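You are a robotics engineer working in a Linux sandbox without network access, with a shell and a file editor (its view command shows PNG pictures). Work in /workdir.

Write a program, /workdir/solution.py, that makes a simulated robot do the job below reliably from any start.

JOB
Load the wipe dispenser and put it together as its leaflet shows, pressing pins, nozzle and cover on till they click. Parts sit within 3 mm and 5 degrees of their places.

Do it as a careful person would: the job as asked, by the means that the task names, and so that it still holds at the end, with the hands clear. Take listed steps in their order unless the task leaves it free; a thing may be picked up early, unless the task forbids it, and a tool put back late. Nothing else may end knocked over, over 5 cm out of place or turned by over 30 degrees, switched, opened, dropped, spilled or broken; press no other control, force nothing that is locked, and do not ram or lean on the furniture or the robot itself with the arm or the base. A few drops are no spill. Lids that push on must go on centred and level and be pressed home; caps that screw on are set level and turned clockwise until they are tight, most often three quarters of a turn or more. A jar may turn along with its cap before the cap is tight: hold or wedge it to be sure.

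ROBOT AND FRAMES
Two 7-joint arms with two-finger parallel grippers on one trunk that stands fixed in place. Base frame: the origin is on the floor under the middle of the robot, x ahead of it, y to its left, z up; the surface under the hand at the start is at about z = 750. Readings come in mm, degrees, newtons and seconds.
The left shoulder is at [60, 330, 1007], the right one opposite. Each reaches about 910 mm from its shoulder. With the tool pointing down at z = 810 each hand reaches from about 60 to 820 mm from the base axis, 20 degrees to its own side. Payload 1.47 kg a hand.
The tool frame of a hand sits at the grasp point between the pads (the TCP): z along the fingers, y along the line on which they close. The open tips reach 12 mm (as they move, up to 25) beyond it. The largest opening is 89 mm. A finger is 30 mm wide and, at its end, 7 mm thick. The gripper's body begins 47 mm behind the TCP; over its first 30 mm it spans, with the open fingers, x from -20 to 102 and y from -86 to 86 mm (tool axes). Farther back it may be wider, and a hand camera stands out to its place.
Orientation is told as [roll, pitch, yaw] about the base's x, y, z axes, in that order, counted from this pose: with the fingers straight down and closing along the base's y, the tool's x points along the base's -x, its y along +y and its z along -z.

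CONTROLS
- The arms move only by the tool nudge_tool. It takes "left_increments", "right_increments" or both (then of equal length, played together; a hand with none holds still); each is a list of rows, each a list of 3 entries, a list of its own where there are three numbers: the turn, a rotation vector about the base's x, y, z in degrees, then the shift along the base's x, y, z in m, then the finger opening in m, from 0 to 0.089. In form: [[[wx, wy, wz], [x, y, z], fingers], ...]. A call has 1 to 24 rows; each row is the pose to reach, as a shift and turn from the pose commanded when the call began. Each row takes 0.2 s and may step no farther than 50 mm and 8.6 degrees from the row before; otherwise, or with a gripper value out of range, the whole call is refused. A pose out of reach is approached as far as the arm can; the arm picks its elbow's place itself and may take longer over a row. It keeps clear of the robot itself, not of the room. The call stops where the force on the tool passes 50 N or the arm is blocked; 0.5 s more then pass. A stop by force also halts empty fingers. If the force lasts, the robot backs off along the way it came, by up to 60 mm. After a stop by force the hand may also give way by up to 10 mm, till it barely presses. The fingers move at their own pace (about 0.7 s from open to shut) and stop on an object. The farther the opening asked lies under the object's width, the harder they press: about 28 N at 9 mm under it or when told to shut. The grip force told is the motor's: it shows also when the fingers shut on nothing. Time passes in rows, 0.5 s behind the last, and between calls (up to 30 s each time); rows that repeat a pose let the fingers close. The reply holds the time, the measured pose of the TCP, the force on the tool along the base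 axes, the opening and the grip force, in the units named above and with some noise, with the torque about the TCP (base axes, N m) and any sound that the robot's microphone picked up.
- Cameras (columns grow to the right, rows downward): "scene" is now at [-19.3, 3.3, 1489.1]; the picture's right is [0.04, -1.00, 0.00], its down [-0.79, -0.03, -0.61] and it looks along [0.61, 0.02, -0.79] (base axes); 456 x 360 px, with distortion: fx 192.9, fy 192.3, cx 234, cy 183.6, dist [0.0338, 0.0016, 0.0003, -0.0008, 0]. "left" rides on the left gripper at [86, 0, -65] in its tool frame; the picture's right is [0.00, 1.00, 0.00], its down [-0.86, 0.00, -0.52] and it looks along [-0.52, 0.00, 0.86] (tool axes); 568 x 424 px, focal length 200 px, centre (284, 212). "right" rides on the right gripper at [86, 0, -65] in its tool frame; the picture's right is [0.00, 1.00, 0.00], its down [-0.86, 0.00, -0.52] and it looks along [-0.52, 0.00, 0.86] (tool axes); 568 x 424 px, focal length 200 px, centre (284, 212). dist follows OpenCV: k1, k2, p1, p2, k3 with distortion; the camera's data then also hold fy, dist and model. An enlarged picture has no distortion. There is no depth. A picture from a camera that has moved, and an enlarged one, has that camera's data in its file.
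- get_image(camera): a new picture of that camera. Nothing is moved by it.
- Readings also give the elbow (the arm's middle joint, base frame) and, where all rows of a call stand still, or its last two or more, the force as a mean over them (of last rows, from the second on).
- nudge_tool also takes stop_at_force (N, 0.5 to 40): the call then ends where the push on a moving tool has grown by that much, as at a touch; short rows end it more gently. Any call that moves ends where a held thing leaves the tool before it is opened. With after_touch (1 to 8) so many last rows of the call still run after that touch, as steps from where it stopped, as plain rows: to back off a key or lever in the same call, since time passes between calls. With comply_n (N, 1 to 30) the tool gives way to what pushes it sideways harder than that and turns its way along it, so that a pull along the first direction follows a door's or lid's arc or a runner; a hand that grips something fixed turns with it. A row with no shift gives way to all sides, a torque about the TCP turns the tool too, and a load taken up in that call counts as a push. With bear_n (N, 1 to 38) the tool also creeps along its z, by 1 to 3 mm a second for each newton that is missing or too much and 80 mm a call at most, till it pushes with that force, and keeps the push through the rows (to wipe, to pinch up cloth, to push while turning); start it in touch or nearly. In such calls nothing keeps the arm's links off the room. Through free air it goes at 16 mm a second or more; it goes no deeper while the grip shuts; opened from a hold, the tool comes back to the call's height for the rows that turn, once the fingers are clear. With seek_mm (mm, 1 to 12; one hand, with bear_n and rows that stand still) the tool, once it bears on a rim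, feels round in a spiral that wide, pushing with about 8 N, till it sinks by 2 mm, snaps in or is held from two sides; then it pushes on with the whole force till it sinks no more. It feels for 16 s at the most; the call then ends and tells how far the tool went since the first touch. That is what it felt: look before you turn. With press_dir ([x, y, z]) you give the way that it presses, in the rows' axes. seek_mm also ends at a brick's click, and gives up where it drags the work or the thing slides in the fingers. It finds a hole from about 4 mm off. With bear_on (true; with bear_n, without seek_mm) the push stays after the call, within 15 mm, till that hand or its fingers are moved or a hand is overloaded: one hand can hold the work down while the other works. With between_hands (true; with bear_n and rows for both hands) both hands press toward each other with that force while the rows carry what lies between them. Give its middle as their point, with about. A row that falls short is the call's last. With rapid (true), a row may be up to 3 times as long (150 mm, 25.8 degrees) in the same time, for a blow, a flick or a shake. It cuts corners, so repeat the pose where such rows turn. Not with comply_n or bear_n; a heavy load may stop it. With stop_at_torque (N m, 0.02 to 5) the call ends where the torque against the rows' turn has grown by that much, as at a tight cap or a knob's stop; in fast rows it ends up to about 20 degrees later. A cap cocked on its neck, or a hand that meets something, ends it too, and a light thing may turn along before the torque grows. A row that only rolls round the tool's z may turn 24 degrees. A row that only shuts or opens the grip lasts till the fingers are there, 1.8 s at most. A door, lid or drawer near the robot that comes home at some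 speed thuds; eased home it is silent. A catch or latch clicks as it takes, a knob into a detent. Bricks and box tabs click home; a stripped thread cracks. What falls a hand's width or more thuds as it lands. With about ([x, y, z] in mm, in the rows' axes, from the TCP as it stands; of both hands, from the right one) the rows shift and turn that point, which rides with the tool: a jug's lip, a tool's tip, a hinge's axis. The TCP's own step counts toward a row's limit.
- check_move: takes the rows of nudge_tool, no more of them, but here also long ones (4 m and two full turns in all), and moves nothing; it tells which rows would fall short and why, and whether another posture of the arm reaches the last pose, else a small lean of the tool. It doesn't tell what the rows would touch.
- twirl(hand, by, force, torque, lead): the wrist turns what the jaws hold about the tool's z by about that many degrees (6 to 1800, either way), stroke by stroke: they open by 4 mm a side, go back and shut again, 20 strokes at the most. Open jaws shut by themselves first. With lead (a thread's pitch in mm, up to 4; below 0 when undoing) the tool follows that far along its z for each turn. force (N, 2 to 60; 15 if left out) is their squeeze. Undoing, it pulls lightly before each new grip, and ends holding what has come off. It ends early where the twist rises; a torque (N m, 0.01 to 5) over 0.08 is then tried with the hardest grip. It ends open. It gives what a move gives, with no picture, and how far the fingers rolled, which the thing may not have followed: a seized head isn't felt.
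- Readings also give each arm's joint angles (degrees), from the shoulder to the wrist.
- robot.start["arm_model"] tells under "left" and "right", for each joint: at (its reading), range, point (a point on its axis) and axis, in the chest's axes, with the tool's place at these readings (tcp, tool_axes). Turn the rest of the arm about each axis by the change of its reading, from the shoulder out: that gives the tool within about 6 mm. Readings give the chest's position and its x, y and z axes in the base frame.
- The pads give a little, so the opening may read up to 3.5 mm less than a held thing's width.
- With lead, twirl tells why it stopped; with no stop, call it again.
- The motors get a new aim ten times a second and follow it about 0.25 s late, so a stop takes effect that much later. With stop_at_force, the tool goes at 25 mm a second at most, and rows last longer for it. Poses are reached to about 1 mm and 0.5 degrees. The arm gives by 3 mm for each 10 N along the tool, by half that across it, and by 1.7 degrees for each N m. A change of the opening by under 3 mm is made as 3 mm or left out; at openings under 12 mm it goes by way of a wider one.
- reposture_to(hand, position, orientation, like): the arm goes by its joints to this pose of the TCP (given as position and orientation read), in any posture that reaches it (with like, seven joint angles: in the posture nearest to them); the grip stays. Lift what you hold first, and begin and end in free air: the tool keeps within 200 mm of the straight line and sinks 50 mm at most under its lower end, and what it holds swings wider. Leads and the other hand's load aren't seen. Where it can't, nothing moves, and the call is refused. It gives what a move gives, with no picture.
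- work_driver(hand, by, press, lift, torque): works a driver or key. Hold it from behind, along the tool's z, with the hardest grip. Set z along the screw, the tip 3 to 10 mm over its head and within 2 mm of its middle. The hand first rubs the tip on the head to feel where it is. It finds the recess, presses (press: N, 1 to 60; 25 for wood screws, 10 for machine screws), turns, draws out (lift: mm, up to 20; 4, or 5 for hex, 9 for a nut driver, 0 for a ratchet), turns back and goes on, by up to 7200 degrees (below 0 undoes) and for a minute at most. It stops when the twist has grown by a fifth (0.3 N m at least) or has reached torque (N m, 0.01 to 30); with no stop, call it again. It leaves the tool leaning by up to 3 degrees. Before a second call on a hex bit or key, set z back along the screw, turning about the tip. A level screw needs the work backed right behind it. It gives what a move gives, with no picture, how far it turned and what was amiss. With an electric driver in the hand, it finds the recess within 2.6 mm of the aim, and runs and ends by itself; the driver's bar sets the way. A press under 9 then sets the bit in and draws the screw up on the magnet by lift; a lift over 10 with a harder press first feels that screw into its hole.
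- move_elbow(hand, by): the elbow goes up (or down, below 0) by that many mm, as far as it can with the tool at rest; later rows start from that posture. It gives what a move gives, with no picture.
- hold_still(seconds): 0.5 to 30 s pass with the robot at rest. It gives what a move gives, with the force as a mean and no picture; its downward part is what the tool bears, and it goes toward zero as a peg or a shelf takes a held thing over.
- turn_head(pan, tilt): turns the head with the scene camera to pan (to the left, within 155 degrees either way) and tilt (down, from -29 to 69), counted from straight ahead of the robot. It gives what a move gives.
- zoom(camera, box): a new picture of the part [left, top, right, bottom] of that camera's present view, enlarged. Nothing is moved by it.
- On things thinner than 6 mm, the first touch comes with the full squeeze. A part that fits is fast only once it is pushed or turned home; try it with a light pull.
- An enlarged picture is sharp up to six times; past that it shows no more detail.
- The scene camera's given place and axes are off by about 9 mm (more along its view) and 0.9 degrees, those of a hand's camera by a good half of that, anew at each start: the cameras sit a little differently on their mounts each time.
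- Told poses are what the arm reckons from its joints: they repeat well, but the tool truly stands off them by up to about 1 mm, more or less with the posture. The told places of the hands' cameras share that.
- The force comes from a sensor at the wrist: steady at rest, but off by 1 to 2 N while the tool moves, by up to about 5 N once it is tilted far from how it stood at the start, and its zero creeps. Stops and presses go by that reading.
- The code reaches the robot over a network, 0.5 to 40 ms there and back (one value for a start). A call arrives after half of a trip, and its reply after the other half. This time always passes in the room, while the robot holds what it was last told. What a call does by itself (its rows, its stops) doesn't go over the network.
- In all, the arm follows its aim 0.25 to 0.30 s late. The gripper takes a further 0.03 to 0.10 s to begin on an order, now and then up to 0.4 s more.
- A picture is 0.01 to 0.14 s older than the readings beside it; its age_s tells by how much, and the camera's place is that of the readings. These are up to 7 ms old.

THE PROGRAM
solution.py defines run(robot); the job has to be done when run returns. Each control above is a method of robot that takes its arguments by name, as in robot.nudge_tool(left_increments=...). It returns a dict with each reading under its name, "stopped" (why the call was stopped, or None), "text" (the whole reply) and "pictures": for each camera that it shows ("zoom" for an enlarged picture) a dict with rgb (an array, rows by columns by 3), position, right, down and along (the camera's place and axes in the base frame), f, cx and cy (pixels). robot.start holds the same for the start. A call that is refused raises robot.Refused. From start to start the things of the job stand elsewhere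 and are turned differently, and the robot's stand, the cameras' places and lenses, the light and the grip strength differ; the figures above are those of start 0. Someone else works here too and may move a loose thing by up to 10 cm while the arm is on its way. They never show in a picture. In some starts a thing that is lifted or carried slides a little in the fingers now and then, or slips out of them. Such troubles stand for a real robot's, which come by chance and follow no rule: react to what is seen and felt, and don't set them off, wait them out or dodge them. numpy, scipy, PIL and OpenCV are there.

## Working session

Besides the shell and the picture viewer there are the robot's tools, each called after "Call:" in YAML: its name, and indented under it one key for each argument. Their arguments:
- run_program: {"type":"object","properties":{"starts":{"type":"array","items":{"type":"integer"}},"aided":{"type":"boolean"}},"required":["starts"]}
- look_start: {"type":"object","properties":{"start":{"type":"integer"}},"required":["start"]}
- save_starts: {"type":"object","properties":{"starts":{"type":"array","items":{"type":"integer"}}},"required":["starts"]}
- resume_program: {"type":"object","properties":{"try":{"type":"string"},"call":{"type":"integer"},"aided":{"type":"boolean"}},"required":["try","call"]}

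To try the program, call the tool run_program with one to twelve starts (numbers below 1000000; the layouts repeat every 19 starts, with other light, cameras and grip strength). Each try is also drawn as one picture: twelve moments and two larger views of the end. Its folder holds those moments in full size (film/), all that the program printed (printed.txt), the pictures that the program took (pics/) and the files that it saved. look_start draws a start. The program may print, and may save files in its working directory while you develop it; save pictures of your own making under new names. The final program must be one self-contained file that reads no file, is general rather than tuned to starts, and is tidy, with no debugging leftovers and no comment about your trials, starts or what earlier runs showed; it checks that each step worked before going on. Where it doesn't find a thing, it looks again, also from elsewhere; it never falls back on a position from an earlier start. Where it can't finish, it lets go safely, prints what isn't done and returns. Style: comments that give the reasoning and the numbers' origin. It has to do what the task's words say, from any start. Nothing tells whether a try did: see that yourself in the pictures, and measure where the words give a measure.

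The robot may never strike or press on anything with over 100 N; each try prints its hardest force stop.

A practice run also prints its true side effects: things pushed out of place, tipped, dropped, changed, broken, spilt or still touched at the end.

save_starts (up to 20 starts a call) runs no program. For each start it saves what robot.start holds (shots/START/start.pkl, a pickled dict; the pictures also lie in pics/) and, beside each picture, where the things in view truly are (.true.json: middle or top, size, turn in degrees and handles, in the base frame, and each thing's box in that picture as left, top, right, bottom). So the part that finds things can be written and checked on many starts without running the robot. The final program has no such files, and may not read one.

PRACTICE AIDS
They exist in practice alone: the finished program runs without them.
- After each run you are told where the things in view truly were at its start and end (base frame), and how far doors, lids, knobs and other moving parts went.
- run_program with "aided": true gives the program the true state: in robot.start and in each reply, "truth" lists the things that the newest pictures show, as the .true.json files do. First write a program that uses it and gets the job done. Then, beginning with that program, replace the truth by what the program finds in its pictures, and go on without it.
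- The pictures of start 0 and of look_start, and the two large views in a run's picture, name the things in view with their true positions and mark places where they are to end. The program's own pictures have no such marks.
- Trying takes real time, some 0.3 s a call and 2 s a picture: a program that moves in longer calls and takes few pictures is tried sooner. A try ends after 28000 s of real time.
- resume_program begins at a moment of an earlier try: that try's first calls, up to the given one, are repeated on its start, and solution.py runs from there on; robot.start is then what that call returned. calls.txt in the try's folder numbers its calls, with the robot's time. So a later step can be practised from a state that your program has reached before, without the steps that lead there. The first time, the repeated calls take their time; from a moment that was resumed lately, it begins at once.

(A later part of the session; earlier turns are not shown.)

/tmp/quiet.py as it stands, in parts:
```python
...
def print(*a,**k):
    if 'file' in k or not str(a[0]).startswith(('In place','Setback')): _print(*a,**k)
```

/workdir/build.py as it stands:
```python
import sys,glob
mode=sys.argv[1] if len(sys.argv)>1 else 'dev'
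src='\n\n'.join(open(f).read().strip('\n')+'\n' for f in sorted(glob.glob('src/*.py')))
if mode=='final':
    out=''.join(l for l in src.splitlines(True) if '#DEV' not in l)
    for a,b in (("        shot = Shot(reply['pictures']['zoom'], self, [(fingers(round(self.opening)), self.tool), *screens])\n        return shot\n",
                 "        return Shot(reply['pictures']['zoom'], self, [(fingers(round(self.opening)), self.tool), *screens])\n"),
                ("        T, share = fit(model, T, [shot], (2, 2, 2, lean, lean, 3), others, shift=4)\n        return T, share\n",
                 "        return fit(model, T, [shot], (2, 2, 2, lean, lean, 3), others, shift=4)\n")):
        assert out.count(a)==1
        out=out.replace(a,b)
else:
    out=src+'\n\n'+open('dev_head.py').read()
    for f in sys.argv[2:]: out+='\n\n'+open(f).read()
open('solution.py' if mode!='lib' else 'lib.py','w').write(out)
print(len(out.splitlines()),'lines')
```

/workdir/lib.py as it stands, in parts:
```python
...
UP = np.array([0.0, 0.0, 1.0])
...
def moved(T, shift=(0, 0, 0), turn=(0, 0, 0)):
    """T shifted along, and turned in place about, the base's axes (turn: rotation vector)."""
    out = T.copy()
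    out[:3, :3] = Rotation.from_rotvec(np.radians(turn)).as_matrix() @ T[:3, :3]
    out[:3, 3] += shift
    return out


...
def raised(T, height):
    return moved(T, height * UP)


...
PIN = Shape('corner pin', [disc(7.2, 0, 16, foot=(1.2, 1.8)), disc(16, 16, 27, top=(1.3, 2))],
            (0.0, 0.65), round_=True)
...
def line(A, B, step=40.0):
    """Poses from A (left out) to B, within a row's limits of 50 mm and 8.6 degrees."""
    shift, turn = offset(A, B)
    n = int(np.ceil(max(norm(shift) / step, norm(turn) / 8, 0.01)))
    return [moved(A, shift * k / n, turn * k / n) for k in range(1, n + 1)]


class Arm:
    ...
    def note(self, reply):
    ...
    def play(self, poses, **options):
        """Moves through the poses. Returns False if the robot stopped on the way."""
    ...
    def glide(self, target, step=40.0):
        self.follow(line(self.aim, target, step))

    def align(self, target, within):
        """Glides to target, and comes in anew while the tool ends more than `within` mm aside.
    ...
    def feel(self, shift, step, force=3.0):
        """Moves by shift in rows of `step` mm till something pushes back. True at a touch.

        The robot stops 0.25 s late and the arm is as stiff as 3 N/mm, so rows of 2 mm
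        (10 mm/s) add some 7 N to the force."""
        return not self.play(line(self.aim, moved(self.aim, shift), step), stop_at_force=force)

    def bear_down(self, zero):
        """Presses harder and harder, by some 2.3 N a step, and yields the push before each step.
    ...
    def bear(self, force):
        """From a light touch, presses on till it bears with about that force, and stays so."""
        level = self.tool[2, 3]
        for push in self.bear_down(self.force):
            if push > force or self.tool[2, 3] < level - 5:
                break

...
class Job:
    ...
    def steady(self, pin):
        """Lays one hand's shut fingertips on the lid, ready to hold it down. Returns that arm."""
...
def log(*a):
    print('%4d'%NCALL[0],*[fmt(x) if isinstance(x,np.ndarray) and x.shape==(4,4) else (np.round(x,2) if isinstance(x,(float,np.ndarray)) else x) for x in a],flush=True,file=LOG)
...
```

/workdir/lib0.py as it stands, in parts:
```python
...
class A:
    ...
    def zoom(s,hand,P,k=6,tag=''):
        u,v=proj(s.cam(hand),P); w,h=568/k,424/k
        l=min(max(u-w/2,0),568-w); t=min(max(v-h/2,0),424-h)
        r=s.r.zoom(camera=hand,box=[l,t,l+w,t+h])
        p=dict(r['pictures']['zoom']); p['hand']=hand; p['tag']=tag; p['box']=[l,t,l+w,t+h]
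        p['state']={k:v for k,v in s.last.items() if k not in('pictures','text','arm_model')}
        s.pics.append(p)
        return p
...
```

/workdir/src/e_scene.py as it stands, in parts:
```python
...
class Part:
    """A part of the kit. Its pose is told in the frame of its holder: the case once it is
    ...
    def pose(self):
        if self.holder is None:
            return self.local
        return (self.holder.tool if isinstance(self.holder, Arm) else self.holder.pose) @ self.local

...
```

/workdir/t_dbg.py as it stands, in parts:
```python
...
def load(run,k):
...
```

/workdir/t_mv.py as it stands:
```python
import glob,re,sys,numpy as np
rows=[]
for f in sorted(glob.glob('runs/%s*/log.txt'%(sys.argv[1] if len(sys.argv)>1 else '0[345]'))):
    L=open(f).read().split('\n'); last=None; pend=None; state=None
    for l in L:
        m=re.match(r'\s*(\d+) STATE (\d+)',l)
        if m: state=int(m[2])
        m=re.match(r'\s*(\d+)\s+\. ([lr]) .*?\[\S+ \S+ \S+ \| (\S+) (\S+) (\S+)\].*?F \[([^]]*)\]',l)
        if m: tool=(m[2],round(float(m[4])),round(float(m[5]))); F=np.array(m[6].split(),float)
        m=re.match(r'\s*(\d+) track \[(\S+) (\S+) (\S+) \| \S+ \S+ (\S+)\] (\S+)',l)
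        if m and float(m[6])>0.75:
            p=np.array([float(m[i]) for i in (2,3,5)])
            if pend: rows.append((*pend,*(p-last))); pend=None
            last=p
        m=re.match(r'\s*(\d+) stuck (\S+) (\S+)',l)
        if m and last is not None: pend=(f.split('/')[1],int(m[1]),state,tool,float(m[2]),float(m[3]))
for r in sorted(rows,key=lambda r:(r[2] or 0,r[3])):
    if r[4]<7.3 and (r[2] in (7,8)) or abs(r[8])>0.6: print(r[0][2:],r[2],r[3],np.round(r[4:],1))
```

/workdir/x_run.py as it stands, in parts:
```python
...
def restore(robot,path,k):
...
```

Call:
resume_program:
  try: "063_start211"
  call: 261
  aided: true

```text
start 211: the program ran to its end; ended at 405 s after 4 calls; force stops 0; side effects: wd pin2 is still touched; picture: runs/070_start211/film.png
truly, at the start (base frame, mm): moisture pad middle [560.0, 225.0, 775.0], turned -90.0 degrees; wipe refill middle [451.0, 231.0, 770.0], turned -70.0 degrees; wipe refill middle [308.0, 251.0, 770.0], turned -98.0 degrees; weight plate middle [365.0, -206.0, 769.0], turned 8.0 degrees; side window middle [455.0, 376.0, 792.0], turned 0.0 degrees; side window middle [455.0, 336.0, 792.0], turned 0.0 degrees; dispenser lid middle [579.0, -267.0, 773.0], turned -117.0 degrees; corner pin middle [286.0, -129.0, 763.0], turned -95.0 degrees; corner pin middle [397.0, -327.0, 770.0], turned -10.0 degrees; corner pin middle [483.0, -377.0, 770.0], turned -4.0 degrees; corner pin middle [479.0, -229.0, 770.0], turned -71.0 degrees; nozzle middle [286.0, 138.0, 765.0], turned -81.0 degrees; nozzle cover middle [319.0, -340.0, 775.0], turned -61.0 degrees; dispenser case middle [500.0, 10.0, 798.0], turned -90.0 degrees; dispenser parts board middle [455.0, 10.0, 764.0], turned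 -90.0 degrees; wet wipes pack middle [776.0, -479.0, 768.0]
truly, at the end (base frame, mm): weight plate middle [500.0, 10.0, 823.0], turned 90.0 degrees; side window middle [463.0, 8.0, 804.0], turned -89.0 degrees; side window middle [536.0, 9.0, 804.0], turned -89.0 degrees; dispenser lid middle [507.0, 9.0, 856.0], turned -95.0 degrees; corner pin middle [286.0, -129.0, 763.0], turned -95.0 degrees; corner pin middle [397.0, -327.0, 770.0], turned -10.0 degrees; corner pin middle [529.0, -66.0, 850.0], turned -34.0 degrees; nozzle middle [286.0, 138.0, 765.0], turned -80.0 degrees; nozzle cover middle [319.0, -340.0, 775.0], turned -61.0 degrees; dispenser case middle [500.0, 8.0, 798.0], turned -89.0 degrees; dispenser parts board middle [455.0, 10.0, 764.0], turned -90.0 degrees; dispenser leaflet middle [721.0, 50.0, 883.0], turned -90.0 degrees; wet wipe middle [728.0, -236.0, 759.0], its own corners [[740.0, -217.0, 756.0], [775.0, -195.0, 753.0], [680.0, -283.0, 772.0], [688.0, -295.0, 750.0]], 27% lying open; navy bottle middle [845.0, -316.0, 834.0], turned -86.0 degrees
right [543.2 -78.9 881.1 | 0.1 -37.1 135.2] 15.5 [-0.6  -0.65  0.38]
    [('dispenser ', [500.0, 10.0, 839.0], -90.0, 0), ('corner pin', [530.0, -65.0, 858.0], -34.0, 0), ('dispenser ', [500.0, 10.0, 798.0], -90.0, 0)]
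felt [542.1 -78.9 873.0 | 0.1 -37.2 135.2] [-1.2   0.55  0.52] stopped in row 6 (right hand): the force on the tool changed
    [('dispenser ', [507.0, 9.0, 856.0], -95.0, 12), ('corner pin', [529.0, -66.0, 850.0], -34.0, 3), ('dispenser ', [500.0, 8.0, 798.0], -89.0, 0)]
push [542.1 -78.9 873.0 | 0.1 -37.2 135.2] [-1.2  0.6  0.5] 15.5 stopped in row 6 (right hand): the force on the tool changed
```

```bash
cd /workdir && cat > x_211.py <<'E'
def run(robot):
    first=pickle.load(open('/workdir/runs/065_start211/state00.pkl','rb'))['start']
    class R: start=first; Refused=robot.Refused
    job=Job(R); now=robot.hold_still(seconds=0.5)
    for a in job.arms: a.robot=robot; a.note(now); a.aim=a.tool
    arm=min(job.arms,key=lambda a:a.tool[2,3]); arm.order=0
    def pic():
        r=robot.zoom(camera=arm.side,box=[170,150,400,322])
        return [(x['centre'],x['yaw'],x['tilt']) for x in r.get('truth',[]) if 'lid' in x['name'] or 'case' in x['name'] or ('pin' in x['name'] and x['centre'][2]>800)]
    zero=arm.force; home=arm.tool[2,3]-20
    arm.play([raised(arm.aim,-3)]*3)
    for k in range(16):
        arm.play([raised(arm.aim,-0.7)]*2)
        t=pic()
        print(round(arm.tool[2,3]-home,1),arm.tool[:2,3].round(1),(arm.force-zero).round(1),arm.stopped and arm.stopped[:30],t)
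        if (arm.force-zero)[2]>10 or t[0][2]>3: break
E
python3 build.py dev x_211.py
```

```text
2270 lines
```

Call:
resume_program:
  try: "063_start211"
  call: 261
  aided: true

```text
start 211: the program ran to its end; ended at 420 s after 34 calls; force stops 0; side effects: wd pin2 is still touched; picture: runs/071_start211/film.png
truly, at the start (base frame, mm): moisture pad middle [560.0, 225.0, 775.0], turned -90.0 degrees; wipe refill middle [451.0, 231.0, 770.0], turned -70.0 degrees; wipe refill middle [308.0, 251.0, 770.0], turned -98.0 degrees; weight plate middle [365.0, -206.0, 769.0], turned 8.0 degrees; side window middle [455.0, 376.0, 792.0], turned 0.0 degrees; side window middle [455.0, 336.0, 792.0], turned 0.0 degrees; dispenser lid middle [579.0, -267.0, 773.0], turned -117.0 degrees; corner pin middle [286.0, -129.0, 763.0], turned -95.0 degrees; corner pin middle [397.0, -327.0, 770.0], turned -10.0 degrees; corner pin middle [483.0, -377.0, 770.0], turned -4.0 degrees; corner pin middle [479.0, -229.0, 770.0], turned -71.0 degrees; nozzle middle [286.0, 138.0, 765.0], turned -81.0 degrees; nozzle cover middle [319.0, -340.0, 775.0], turned -61.0 degrees; dispenser case middle [500.0, 10.0, 798.0], turned -90.0 degrees; dispenser parts board middle [455.0, 10.0, 764.0], turned -90.0 degrees; wet wipes pack middle [776.0, -479.0, 768.0]
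truly, at the end (base frame, mm): side window middle [463.0, 8.0, 804.0], turned -89.0 degrees; side window middle [536.0, 10.0, 804.0], turned -89.0 degrees; dispenser lid middle [504.0, 11.0, 843.0], turned -93.0 degrees; corner pin middle [286.0, -129.0, 763.0], turned -95.0 degrees; corner pin middle [397.0, -327.0, 770.0], turned -10.0 degrees; corner pin middle [530.0, -65.0, 848.0], turned -33.0 degrees; nozzle middle [286.0, 138.0, 765.0], turned -80.0 degrees; nozzle cover middle [319.0, -340.0, 775.0], turned -61.0 degrees; dispenser case middle [499.0, 9.0, 798.0], turned -89.0 degrees; dispenser parts board middle [455.0, 10.0, 764.0], turned -90.0 degrees; dispenser leaflet middle [721.0, 50.0, 883.0], turned -90.0 degrees; wet wipe middle [728.0, -236.0, 759.0], its own corners [[740.0, -217.0, 756.0], [775.0, -195.0, 753.0], [680.0, -283.0, 772.0], [688.0, -295.0, 750.0]], 27% lying open; navy bottle middle [845.0, -316.0, 834.0], turned -86.0 degrees
15.6 [542.3 -78.8] [-0.1 -0.2  0. ] None [([500.0, 10.0, 839.0], -90.0, 0), ([529.0, -65.0, 854.0], -34.0, 0), ([500.0, 10.0, 798.0], -90.0, 0)]
15.8 [542.4 -78.8] [-0.1 -0.2  0. ] None [([500.0, 10.0, 839.0], -90.0, 0), ([529.0, -65.0, 854.0], -34.0, 0), ([500.0, 10.0, 798.0], -90.0, 0)]
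14.7 [542.5 -78.9] [ 0. -0.  0.] None [([500.0, 10.0, 839.0], -90.0, 0), ([529.0, -65.0, 853.0], -34.0, 0), ([500.0, 10.0, 798.0], -90.0, 0)]
13.8 [542.4 -78.8] [ 0. -0.  0.] None [([500.0, 10.0, 839.0], -90.0, 0), ([529.0, -65.0, 852.0], -34.0, 0), ([500.0, 10.0, 798.0], -90.0, 0)]
12.7 [542.2 -78.8] [ 0.  -0.4  0. ] None [([500.0, 10.0, 839.0], -90.0, 0), ([529.0, -65.0, 851.0], -34.0, 0), ([500.0, 10.0, 798.0], -90.0, 0)]
12.8 [542.3 -78.9] [-0.1 -0.2  0.1] None [([500.0, 10.0, 839.0], -90.0, 0), ([529.0, -65.0, 851.0], -34.0, 0), ([500.0, 10.0, 798.0], -90.0, 0)]
12.1 [542.2 -78.9] [-0.9 -0.4  0.9] None [([500.0, 10.0, 839.0], -90.0, 0), ([529.0, -65.0, 850.0], -33.0, 1), ([500.0, 10.0, 798.0], -90.0, 0)]
11.6 [542.5 -78.8] [-2.8 -0.8  2.4] None [([500.0, 10.0, 839.0], -90.0, 0), ([529.0, -65.0, 850.0], -33.0, 1), ([500.0, 10.0, 798.0], -90.0, 0)]
11.6 [542.3 -78.9] [-1.3 -0.6  2.6] None [([500.0, 10.0, 839.0], -90.0, 0), ([529.0, -65.0, 850.0], -33.0, 1), ([500.0, 10.0, 798.0], -90.0, 0)]
10.9 [542.4 -78.9] [-3.2 -1.2  4.1] None [([500.0, 10.0, 839.0], -90.0, 0), ([529.0, -65.0, 849.0], -33.0, 1), ([500.0, 10.0, 798.0], -90.0, 0)]
10.9 [542.3 -79. ] [-2.  -1.   4.6] None [([500.0, 10.0, 839.0], -90.0, 0), ([529.0, -65.0, 849.0], -33.0, 1), ([500.0, 10.0, 798.0], -90.0, 0)]
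10.6 [542.4 -79. ] [-2.4 -1.2  5.8] None [([500.0, 10.0, 839.0], -90.0, 0), ([529.0, -65.0, 849.0], -33.0, 1), ([500.0, 10.0, 798.0], -90.0, 0)]
10.4 [542.5 -78.7] [-2.2 -0.4  5.5] None [([504.0, 11.0, 843.0], -93.0, 2), ([530.0, -65.0, 849.0], -34.0, 1), ([499.0, 9.0, 798.0], -89.0, 0)]
10.3 [542.8 -78.7] [-2.8 -1.2  7.3] None [([504.0, 11.0, 843.0], -93.0, 2), ([530.0, -65.0, 848.0], -34.0, 1), ([499.0, 9.0, 798.0], -89.0, 0)]
10.3 [542.8 -78.7] [-3.  -1.2  7.3] None [([504.0, 11.0, 843.0], -93.0, 2), ([530.0, -65.0, 848.0], -34.0, 1), ([499.0, 9.0, 798.0], -89.0, 0)]
9.8 [542.9 -78.7] [-3.4 -1.6  8.8] None [([504.0, 11.0, 843.0], -93.0, 2), ([530.0, -65.0, 848.0], -33.0, 1), ([499.0, 9.0, 798.0], -89.0, 0)]
```

```bash
cd /workdir && cat > x_211.py <<'E'
def run(robot):
    first=pickle.load(open('/workdir/runs/065_start211/state00.pkl','rb'))['start']
    class R: start=first; Refused=robot.Refused
    job=Job(R); now=robot.hold_still(seconds=0.5)
    for a in job.arms: a.robot=robot; a.note(now); a.aim=a.tool
    arm=min(job.arms,key=lambda a:a.tool[2,3]); arm.order=0
    def pic():
        r=robot.zoom(camera=arm.side,box=[170,150,400,322])
        return ' '.join('%s y%d t%d'%(np.array(x['centre'],int),x['yaw'],x['tilt']) for x in r.get('truth',[]) if 'lid' in x['name'] or 'case' in x['name'] or ('pin' in x['name'] and x['centre'][2]>800))
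    zero=arm.force; home=arm.tool[2,3]-20; top=arm.aim
    def show(w):
        t=pic(); print(w,round(arm.tool[2,3]-home,1),arm.tool[:2,3].round(1),(arm.force-zero).round(1),bool(arm.stopped),t)
        return '839] y-90 t0' not in t
    for off in OFFS:
        arm.align(moved(top,(*off,0)),0.3)
        arm.feel((home+8.5-arm.tool[2,3])*UP,2,3)
        if show(str(off)): return
        for push in arm.bear_down(zero):
            if push>13 or arm.stopped: break
        if show('  borne'): return
        arm.play(line(arm.aim,raised(arm.tool,2),1)+line(raised(arm.tool,2),raised(arm.tool,12),2)+[raised(arm.tool,12)]*2)
        if show('  pulled'): return
OFFS=[(-1.5,0),(-1.5,-0.5),(-1,0),(-2,0),(-1.5,0.5)]
E
python3 build.py dev x_211.py
```

```text
2277 lines
```

Call:
resume_program:
  try: "063_start211"
  call: 261
  aided: true

```text
start 211: the program ran to its end; ended at 445 s after 40 calls; force stops 0; side effects: wd pin2 is still touched; picture: runs/072_start211/film.png
truly, at the start (base frame, mm): moisture pad middle [560.0, 225.0, 775.0], turned -90.0 degrees; wipe refill middle [451.0, 231.0, 770.0], turned -70.0 degrees; wipe refill middle [308.0, 251.0, 770.0], turned -98.0 degrees; weight plate middle [365.0, -206.0, 769.0], turned 8.0 degrees; side window middle [455.0, 376.0, 792.0], turned 0.0 degrees; side window middle [455.0, 336.0, 792.0], turned 0.0 degrees; dispenser lid middle [579.0, -267.0, 773.0], turned -117.0 degrees; corner pin middle [286.0, -129.0, 763.0], turned -95.0 degrees; corner pin middle [397.0, -327.0, 770.0], turned -10.0 degrees; corner pin middle [483.0, -377.0, 770.0], turned -4.0 degrees; corner pin middle [479.0, -229.0, 770.0], turned -71.0 degrees; nozzle middle [286.0, 138.0, 765.0], turned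 -81.0 degrees; nozzle cover middle [319.0, -340.0, 775.0], turned -61.0 degrees; dispenser case middle [500.0, 10.0, 798.0], turned -90.0 degrees; dispenser parts board middle [455.0, 10.0, 764.0], turned -90.0 degrees; wet wipes pack middle [776.0, -479.0, 768.0]
truly, at the end (base frame, mm): weight plate middle [500.0, 10.0, 823.0], turned 90.0 degrees; side window middle [464.0, 10.0, 804.0], turned -90.0 degrees; side window middle [537.0, 10.0, 804.0], turned -90.0 degrees; dispenser lid middle [500.0, 10.0, 839.0], turned -90.0 degrees; corner pin middle [286.0, -129.0, 763.0], turned -95.0 degrees; corner pin middle [397.0, -327.0, 770.0], turned -10.0 degrees; corner pin middle [529.0, -65.0, 861.0], turned -33.0 degrees; corner pin middle [479.0, -229.0, 770.0], turned -71.0 degrees; nozzle middle [286.0, 138.0, 765.0], turned -79.0 degrees; nozzle cover middle [319.0, -340.0, 775.0], turned -61.0 degrees; dispenser case middle [500.0, 10.0, 798.0], turned -90.0 degrees; dispenser parts board middle [455.0, 10.0, 764.0], turned -90.0 degrees; dispenser leaflet middle [721.0, 50.0, 883.0], turned -90.0 degrees; wet wipe middle [728.0, -236.0, 759.0], its own corners [[740.0, -217.0, 756.0], [775.0, -195.0, 753.0], [680.0, -283.0, 772.0], [688.0, -295.0, 750.0]], 27% lying open; navy bottle middle [845.0, -316.0, 834.0], turned -86.0 degrees
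(-1.5, 0) 11.1 [542.  -78.7] [ 0.4  0.4 -0.4] True [500  10 839] y-90 t0 [529 -65 849] y-34 t0 [500  10 798] y-90 t0
  borne 11.1 [542.  -78.7] [ 0.4  0.4 -0.4] True [500  10 839] y-90 t0 [529 -65 849] y-34 t0 [500  10 798] y-90 t0
  pulled 23.4 [541.9 -79. ] [-0.4 -0.  -0.2] False [500  10 839] y-90 t0 [529 -65 862] y-34 t0 [500  10 798] y-90 t0
(-1.5, -0.5) 11.4 [542. -79.] [0.6 0.4 0.1] True [500  10 839] y-90 t0 [529 -65 849] y-33 t0 [500  10 798] y-90 t0
  borne 11.4 [542. -79.] [0.6 0.4 0.1] True [500  10 839] y-90 t0 [529 -65 849] y-33 t0 [500  10 798] y-90 t0
  pulled 23.4 [541.7 -78.9] [-0.1  0.  -0.1] False [500  10 839] y-90 t0 [528 -65 862] y-33 t0 [500  10 798] y-90 t0
(-1, 0) 11.1 [541.9 -79.1] [0.2 0.2 0. ] True [500  10 839] y-90 t0 [529 -65 849] y-34 t0 [500  10 798] y-90 t0
  borne 11.1 [541.9 -79.1] [0.2 0.2 0. ] True [500  10 839] y-90 t0 [529 -65 849] y-34 t0 [500  10 798] y-90 t0
  pulled 23.7 [542.2 -78.8] [ 0.1 -0.1 -0.1] False [500  10 839] y-90 t0 [529 -65 862] y-34 t0 [500  10 798] y-90 t0
(-2, 0) 11.0 [541.6 -79. ] [0.2 0.4 0. ] True [500  10 839] y-90 t0 [529 -65 849] y-34 t1 [500  10 798] y-90 t0
  borne 11.0 [541.6 -79. ] [0.2 0.4 0. ] True [500  10 839] y-90 t0 [529 -65 849] y-34 t1 [500  10 798] y-90 t0
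  pulled 24.0 [541.2 -78.8] [ 0.2  0.  -0.1] False [500  10 839] y-90 t0 [528 -65 862] y-34 t1 [500  10 798] y-90 t0
(-1.5, 0.5) 11.0 [541.7 -78.7] [0.4 0.1 0.1] True [500  10 839] y-90 t0 [529 -65 849] y-33 t0 [500  10 798] y-90 t0
  borne 11.0 [541.7 -78.7] [0.4 0.1 0.1] True [500  10 839] y-90 t0 [529 -65 849] y-33 t0 [500  10 798] y-90 t0
  pulled 23.3 [541.7 -78.7] [ 0.1 -0.2 -0.2] False [500  10 839] y-90 t0 [529 -65 861] y-33 t0 [500  10 798] y-90 t0
```

```bash
cd /workdir && cat > x_211.py <<'E'
def run(robot):
    job=restore(robot,'/workdir/runs/065_start211',7); sc=job.scene
    for a in job.arms: a.aim=a.tool; a.order=a.opening
    arm=job.arms[1]; arm.order=0; sc.active=None
    def pic():
        r=robot.zoom(camera=arm.side,box=[170,150,400,322])
        return ' '.join('%s y%d t%d'%(np.array(x['centre'],int),x['yaw'],x['tilt']) for x in r.get('truth',[]) if 'lid' in x['name'] or 'case' in x['name'] or ('pin' in x['name'] and x['centre'][2]>800))
    zero=arm.force; home=arm.tool[2,3]-20; top=arm.aim
    helper=job.steady(Part(PIN,pose((75,29,62)))); hz=helper.force
    helper.bear(8)
    def show(w):
        t=pic(); helper.note(robot.hold_still(seconds=0.5)); print(w,round(arm.tool[2,3]-home,1),arm.tool[:2,3].round(1),(arm.force-zero).round(1),'H',round(helper.force[2]-hz[2],1),t)
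        return '839] y-90 t0' not in t
    show('held')
    for off in OFFS:
        arm.glide(moved(top,(*off,0)))
        arm.play(line(arm.aim,moved(arm.aim,(0,0,home+12-arm.tool[2,3])),2))
        if show(str(off)): return
        for push in arm.bear_down(zero):
            if push>13: break
        if show('  borne'): return
        arm.play(line(arm.aim,raised(arm.tool,2),1)+line(raised(arm.tool,2),raised(arm.tool,12),2)+[raised(arm.tool,12)]*2)
        if show('  pulled'): return
OFFS=[(0,0),(0.5,0),(0,0.5),(0.5,-0.5),(0,0)]
E
python3 build.py dev x_211.py
```

```text
2278 lines
```

Call:
resume_program:
  try: "063_start211"
  call: 261
  aided: true

```text
start 211: the program crashed; ended at 403 s after 0 calls; force stops 0; side effects: wd pin2 is still touched; picture: runs/073_start211/film.png
truly, at the start (base frame, mm): moisture pad middle [560.0, 225.0, 775.0], turned -90.0 degrees; wipe refill middle [451.0, 231.0, 770.0], turned -70.0 degrees; wipe refill middle [308.0, 251.0, 770.0], turned -98.0 degrees; weight plate middle [365.0, -206.0, 769.0], turned 8.0 degrees; side window middle [455.0, 376.0, 792.0], turned 0.0 degrees; side window middle [455.0, 336.0, 792.0], turned 0.0 degrees; dispenser lid middle [579.0, -267.0, 773.0], turned -117.0 degrees; corner pin middle [286.0, -129.0, 763.0], turned -95.0 degrees; corner pin middle [397.0, -327.0, 770.0], turned -10.0 degrees; corner pin middle [483.0, -377.0, 770.0], turned -4.0 degrees; corner pin middle [479.0, -229.0, 770.0], turned -71.0 degrees; nozzle middle [286.0, 138.0, 765.0], turned -81.0 degrees; nozzle cover middle [319.0, -340.0, 775.0], turned -61.0 degrees; dispenser case middle [500.0, 10.0, 798.0], turned -90.0 degrees; dispenser parts board middle [455.0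, 10.0, 764.0], turned -90.0 degrees; wet wipes pack middle [776.0, -479.0, 768.0]
truly, at the end (base frame, mm): weight plate middle [500.0, 10.0, 823.0], turned 90.0 degrees; side window middle [464.0, 10.0, 804.0], turned -90.0 degrees; side window middle [537.0, 10.0, 804.0], turned -90.0 degrees; dispenser lid middle [500.0, 10.0, 839.0], turned -90.0 degrees; corner pin middle [286.0, -129.0, 763.0], turned -95.0 degrees; corner pin middle [397.0, -327.0, 770.0], turned -10.0 degrees; corner pin middle [530.0, -65.0, 858.0], turned -34.0 degrees; nozzle middle [286.0, 138.0, 765.0], turned -80.0 degrees; nozzle cover middle [319.0, -340.0, 775.0], turned -61.0 degrees; dispenser case middle [500.0, 10.0, 798.0], turned -90.0 degrees; dispenser parts board middle [455.0, 10.0, 764.0], turned -90.0 degrees; dispenser leaflet middle [721.0, 50.0, 883.0], turned -90.0 degrees; wet wipe middle [728.0, -236.0, 759.0], its own corners [[740.0, -217.0, 756.0], [775.0, -195.0, 753.0], [680.0, -283.0, 772.0], [688.0, -295.0, 750.0]], 27% lying open; navy bottle middle [845.0, -316.0, 834.0], turned -86.0 degrees
Traceback (most recent call last):
  File "solution.py", line 2256, in run
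    job=restore(robot,'/workdir/runs/065_start211',7); sc=job.scene
        ^^^^^^^
NameError: name 'restore' is not defined
```

```bash
cd /workdir && python3 build.py dev x_run.py x_211.py && python3 /tmp/unused.py | tail -1
```

```text
2319 lines
undefined set()
```

Call:
resume_program:
  try: "063_start211"
  call: 261
  aided: true

```text
start 211: the program ran to its end; ended at 503 s after 89 calls; force stops 0; side effects: wd lid is still touched; wd pin2 is still touched; picture: runs/074_start211/film.png
truly, at the start (base frame, mm): moisture pad middle [560.0, 225.0, 775.0], turned -90.0 degrees; wipe refill middle [451.0, 231.0, 770.0], turned -70.0 degrees; wipe refill middle [308.0, 251.0, 770.0], turned -98.0 degrees; weight plate middle [365.0, -206.0, 769.0], turned 8.0 degrees; side window middle [455.0, 376.0, 792.0], turned 0.0 degrees; side window middle [455.0, 336.0, 792.0], turned 0.0 degrees; dispenser lid middle [579.0, -267.0, 773.0], turned -117.0 degrees; corner pin middle [286.0, -129.0, 763.0], turned -95.0 degrees; corner pin middle [397.0, -327.0, 770.0], turned -10.0 degrees; corner pin middle [483.0, -377.0, 770.0], turned -4.0 degrees; corner pin middle [479.0, -229.0, 770.0], turned -71.0 degrees; nozzle middle [286.0, 138.0, 765.0], turned -81.0 degrees; nozzle cover middle [319.0, -340.0, 775.0], turned -61.0 degrees; dispenser case middle [500.0, 10.0, 798.0], turned -90.0 degrees; dispenser parts board middle [455.0, 10.0, 764.0], turned -90.0 degrees; wet wipes pack middle [776.0, -479.0, 768.0]
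truly, at the end (base frame, mm): weight plate middle [499.0, 10.0, 823.0], turned 89.0 degrees; side window middle [463.0, 10.0, 804.0], turned -91.0 degrees; side window middle [536.0, 9.0, 804.0], turned -91.0 degrees; dispenser lid middle [499.0, 10.0, 839.0], turned -91.0 degrees; corner pin middle [286.0, -129.0, 763.0], turned -95.0 degrees; corner pin middle [397.0, -327.0, 770.0], turned -10.0 degrees; corner pin middle [528.0, -66.0, 855.0], turned -33.0 degrees; nozzle middle [286.0, 138.0, 765.0], turned -79.0 degrees; nozzle cover middle [319.0, -340.0, 775.0], turned -61.0 degrees; dispenser case middle [499.0, 10.0, 798.0], turned -91.0 degrees; dispenser parts board middle [455.0, 10.0, 764.0], turned -90.0 degrees; dispenser leaflet middle [721.0, 50.0, 883.0], turned -90.0 degrees; wet wipe middle [728.0, -236.0, 759.0], its own corners [[740.0, -217.0, 756.0], [775.0, -195.0, 753.0], [680.0, -283.0, 772.0], [688.0, -295.0, 750.0]], 27% lying open; navy bottle middle [845.0, -316.0, 834.0], turned -86.0 degrees
held 20.0 [543.2 -78.9] [0. 0. 0.] H 8.6 [500  10 839] y-90 t0 [530 -65 858] y-34 t0 [500  10 798] y-90 t0
(0, 0) 12.1 [542.5 -79. ] [-1.5 -0.6  0.6] H 8.5 [500  10 839] y-90 t0 [529 -65 850] y-33 t1 [500  10 798] y-90 t0
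  borne 5.1 [542.2 -79.4] [-0.1  0.2 13.5] H 8.4 [500  10 839] y-90 t0 [529 -65 843] y-34 t1 [500  10 798] y-90 t0
  pulled 17.0 [542.2 -79. ] [0.2 0.1 0. ] H 8.8 [500  10 839] y-90 t0 [529 -65 855] y-34 t1 [500  10 798] y-90 t0
(0.5, 0) 13.9 [543.  -78.9] [-2.9 -1.5  4.8] H 8.6 [500  10 839] y-90 t0 [530 -65 852] y-33 t1 [500  10 798] y-90 t0
  borne 4.7 [542.5 -79.6] [-1.9 -2.3 15.4] H 8.3 [500  10 839] y-90 t0 [529 -66 843] y-33 t2 [500  10 798] y-90 t0
  pulled 16.8 [542.4 -79.5] [ 0.1  0.  -0. ] H 8.8 [500  10 839] y-90 t0 [529 -65 855] y-33 t2 [499  10 798] y-91 t0
(0, 0.5) 13.6 [542.7 -78.9] [-1.7 -1.8  3.9] H 8.7 [500  10 839] y-90 t0 [529 -65 852] y-33 t2 [499  10 798] y-91 t0
  borne 4.7 [542.  -79.5] [-1.9 -2.6 15. ] H 8.3 [500  10 839] y-90 t0 [529 -66 843] y-33 t3 [500  10 798] y-90 t0
  pulled 16.9 [542.  -78.8] [-0.1 -0.  -0.2] H 8.8 [499  10 839] y-90 t0 [529 -65 855] y-33 t3 [499  10 798] y-91 t0
(0.5, -0.5) 15.2 [543.9 -78.8] [-1.2 -1.4  5.1] H 8.7 [499  10 839] y-90 t0 [530 -65 853] y-33 t3 [499  10 798] y-91 t0
  borne 15.1 [543.8 -79.1] [-1.1 -1.  14.4] H 8.5 [499  10 839] y-90 t0 [530 -65 853] y-33 t3 [499  10 798] y-91 t0
  pulled 27.0 [543.5 -79. ] [-0.1 -0.2 -0. ] H 8.9 [499  10 839] y-90 t0 [530 -65 866] y-33 t3 [499  10 798] y-91 t0
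(0, 0) 11.8 [541.9 -79.3] [-2.8 -1.4  1.7] H 8.7 [499  10 839] y-90 t0 [528 -66 850] y-33 t3 [499  10 798] y-91 t0
  borne 4.5 [541.7 -79.8] [-1.1 -1.  14.3] H 8.5 [499  10 839] y-90 t0 [528 -66 843] y-33 t3 [499  10 798] y-91 t0
  pulled 16.4 [541.6 -80.3] [-0.  -0.2 -0. ] H 8.9 [499  10 839] y-91 t0 [528 -66 855] y-33 t3 [499  10 798] y-91 t0
```

```bash
cd /workdir && python3 t_mv.py '0[56]' | awk '{print}' | tail -25; python3 - <<'E'
import glob,re,collections
c=collections.Counter()
for f in sorted(glob.glob('/workdir/runs/0[56]*/log.txt')):
    state=None
    for l in open(f):
        m=re.match(r'\s*(\d+) STATE (-?\d+)',l)
        if m: state=int(m[2])
        m=re.match(r'\s*(\d+)\s+\. ([lr]) .*?\[\S+ \S+ \S+ \| (\S+) (\S+) (\S+)\]',l)
        if m: tool=(m[2],round(float(m[4])),round(float(m[5])/15)*15)
        if ' stuck ' in l and state==7: c[tool]+=1
print(sorted(c.items()))
E
grep -n "def steady" -A12 src/i_job.py; grep -n "def insert" -A62 src/i_job.py | tail -42; grep -n "def press" -A16 src/i_job.py
```

```text
2_start202 7 ('r', -46, 105) [ 6.7  6.4  0.4 -0.7  0. ]
3_start183 7 ('r', -46, 106) [ 6.5  3.7  3.9  1.8 -3.6]
3_start188 7 ('r', -46, 106) [ 6.1  5.9  8.2  1.3 -3.8]
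2_start195 7 ('r', -45, 91) [ 5.9  6.4  0.2 -0.2 -0.1]
2_start196 7 ('r', -45, 106) [ 7.   4.6 -0.3  0.1 -0.2]
2_start204 7 ('r', -39, 135) [ 6.4  5.8  0.9  0.  -0.2]
3_start189 7 ('r', -38, 105) [ 6.6  5.5 -1.8 -0.8  0.2]
3_start191 7 ('r', -38, 105) [ 6.8  7.   0.5 -0.4  0. ]
2_start205 7 ('r', -38, 120) [ 6.8  5.2  0.  -0.6  0.2]
2_start197 7 ('r', -38, 121) [ 9.   3.7 -0.7 -1.6  0.7]
2_start200 7 ('r', -38, 121) [ 7.3  5.5  0.6 -1.3 -0.1]
5_start211 7 ('r', -37, 135) [6.5 6.1 0.9 0.6 0.1]
2_start201 7 ('r', -36, 105) [ 6.2  5.2  0.7 -0.4  0.1]
2_start196 8 ('l', -46, 15) [ 7.   4.5  0.4 -0.1 -0.1]
3_start184 8 ('l', -45, 30) [ 5.9  8.  -0.4 -0.5 -0.1]
2_start202 8 ('l', -39, 30) [ 6.7  5.7 -0.5  0.2  0.1]
5_start209 8 ('l', -38, 31) [ 6.6  6.6  0.1 -0.1 -0.1]
2_start205 8 ('r', -46, 90) [ 6.6  3.4 -1.1  0.8 -0.3]
3_start186 8 ('r', -46, 91) [ 6.4  7.   0.6 -0.7 -0.1]
3_start194 8 ('r', -46, 91) [ 6.7  5.3 -0.2  0.2 -0.1]
2_start198 8 ('r', -39, 105) [ 6.5  6.2 -0.3 -1.2 -0.1]
3_start193 8 ('r', -38, 105) [ 7.   5.3  0.7  0.1 -0.1]
[(('l', -39, -90), 1), (('l', -39, 30), 1), (('l', -38, -120), 2), (('l', -37, -120), 1), (('l', 0, -90), 1), (('r', -46, 105), 6), (('r', -45, 90), 1), (('r', -45, 105), 3), (('r', -39, 135), 2), (('r', -38, 105), 2), (('r', -38, 120), 3), (('r', -38, 135), 3), (('r', -37, 120), 1), (('r', -37, 135), 1), (('r', -36, 105), 1)]
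306:    def steady(self, pin):
307-        """Lays one hand's shut fingertips on the lid, ready to hold it down. Returns that arm."""
308-        if not (found := self.planner.to_steady(pin)):
309-            return None
310-        arm, T = found
311-        arm.order = 0
312-        self.eyes.go(arm, raised(T, 14))
313-        arm.feel(-20 * UP, 2)
314-        self.scene.active = None  # it stays while the other hand works
315-        return arm
316-
317-    def push_home(self, part, seat, helper):
318-        """Presses a part down with the shut fingertips: till it clicks, or, if it has no click, till
215-            if not (chosen := (k and plan([seat])) or plan(alike(shape, seat))):
216-                return False
217-            seat = chosen[0]
218-            # Seen from two heights with the hand turned as it will be, the seat and the part
219-            # share the errors of camera and arm, which then cancel. The first look is from as
220-            # steeply above as the arm allows.
221-            looks = [moved(target(rim + up), -target(0)[:3, 0] * (aside, aside, 0))
222-                     for up, aside in ((70, 40), (34, 40), (20, 40), (34, 0), (12, 0))[shape is not PIN:]]
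223-            eyes.go(arm, next((T for T in looks if scene.room_at(arm, T) > 4), looks[-1]))
224-            self.in_hand(arm)
225-            shots = [eyes.top_shot(arm)]
226-            # If it shows badly from here, the case is measured from elsewhere; after that, it is felt for.
227-            if not eyes.track(shots) and retrieved != k - 1:
228-                eyes.retrieve_case()
229-                retrieved = k
230-                continue
231-            if not plan([seat]):
232-                continue
233-            arm.glide(target(rim + 10))
234-            self.in_hand(arm)
235-            if shape in (WINDOW, *STANDING):
236-                eyes.track(shots + [eyes.top_shot(arm)], 0)
237-            arm.align(target(rim + 4, probe), 0.4 * play)
238-            log('aligned', probe, offset(arm.tool, target(rim + 4, probe))[0])  #DEV
239-            height = self.lower(arm, target(0)[2, 3], short, rim, enough)
240-            if height < enough:
241-                self.release(arm, 20 if shape is PIN else 8)  # a pin may sway
242-                stands = shape in STANDING or (shape is WINDOW and height > 5)
243-                part.put(scene.case.pose @ raised(seat, height * stands), scene.case)
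244-                self.placed = part
245-                return True
246-            arm.glide(raised(arm.aim, rim + 10 - height), 10)
247-        self.planner.missed = arm
248-        return False
249-
250-    def lower(self, arm, home, short, rim, enough):
251-        """Lowers the held part by touch; returns how far it then is over its seat.
252-
253-        home is the tool's height with the part in its seat. Under the rim, rubbing may end
254-        a move early, so it goes on with a little more force."""
255-        arm.clicks, zero, shape = 0, arm.force, arm.held.shape
256-        for force in (3, 5, 8):
344:    def press(self, part, seat):
345-        """Presses a part home, and looks whether it is.
346-
347-        A pin sits only 9 mm inside the case's foot, where the jolt of its snap can tip the
348-        light case out from under the finger. So the other hand holds the far half down."""
349-        helper = self.steady(part) if part.shape is PIN else None
350-        try:
351-            arm, height = self.push_home(part, seat, helper)
352-        finally:
353-            if helper:
354-                helper.lift(50)
355-                self.scene.park(helper)
356-        if height > -4:
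357-            part.put(self.scene.case.pose @ raised(seat, height * (height > 2)), self.scene.case)
358-        if part.shape in STANDING and not any(a.clicks for a in self.arms):  # is the case where it seems?
359-            self.eyes.retrieve_case()
360-            arm = self.scene.active
```

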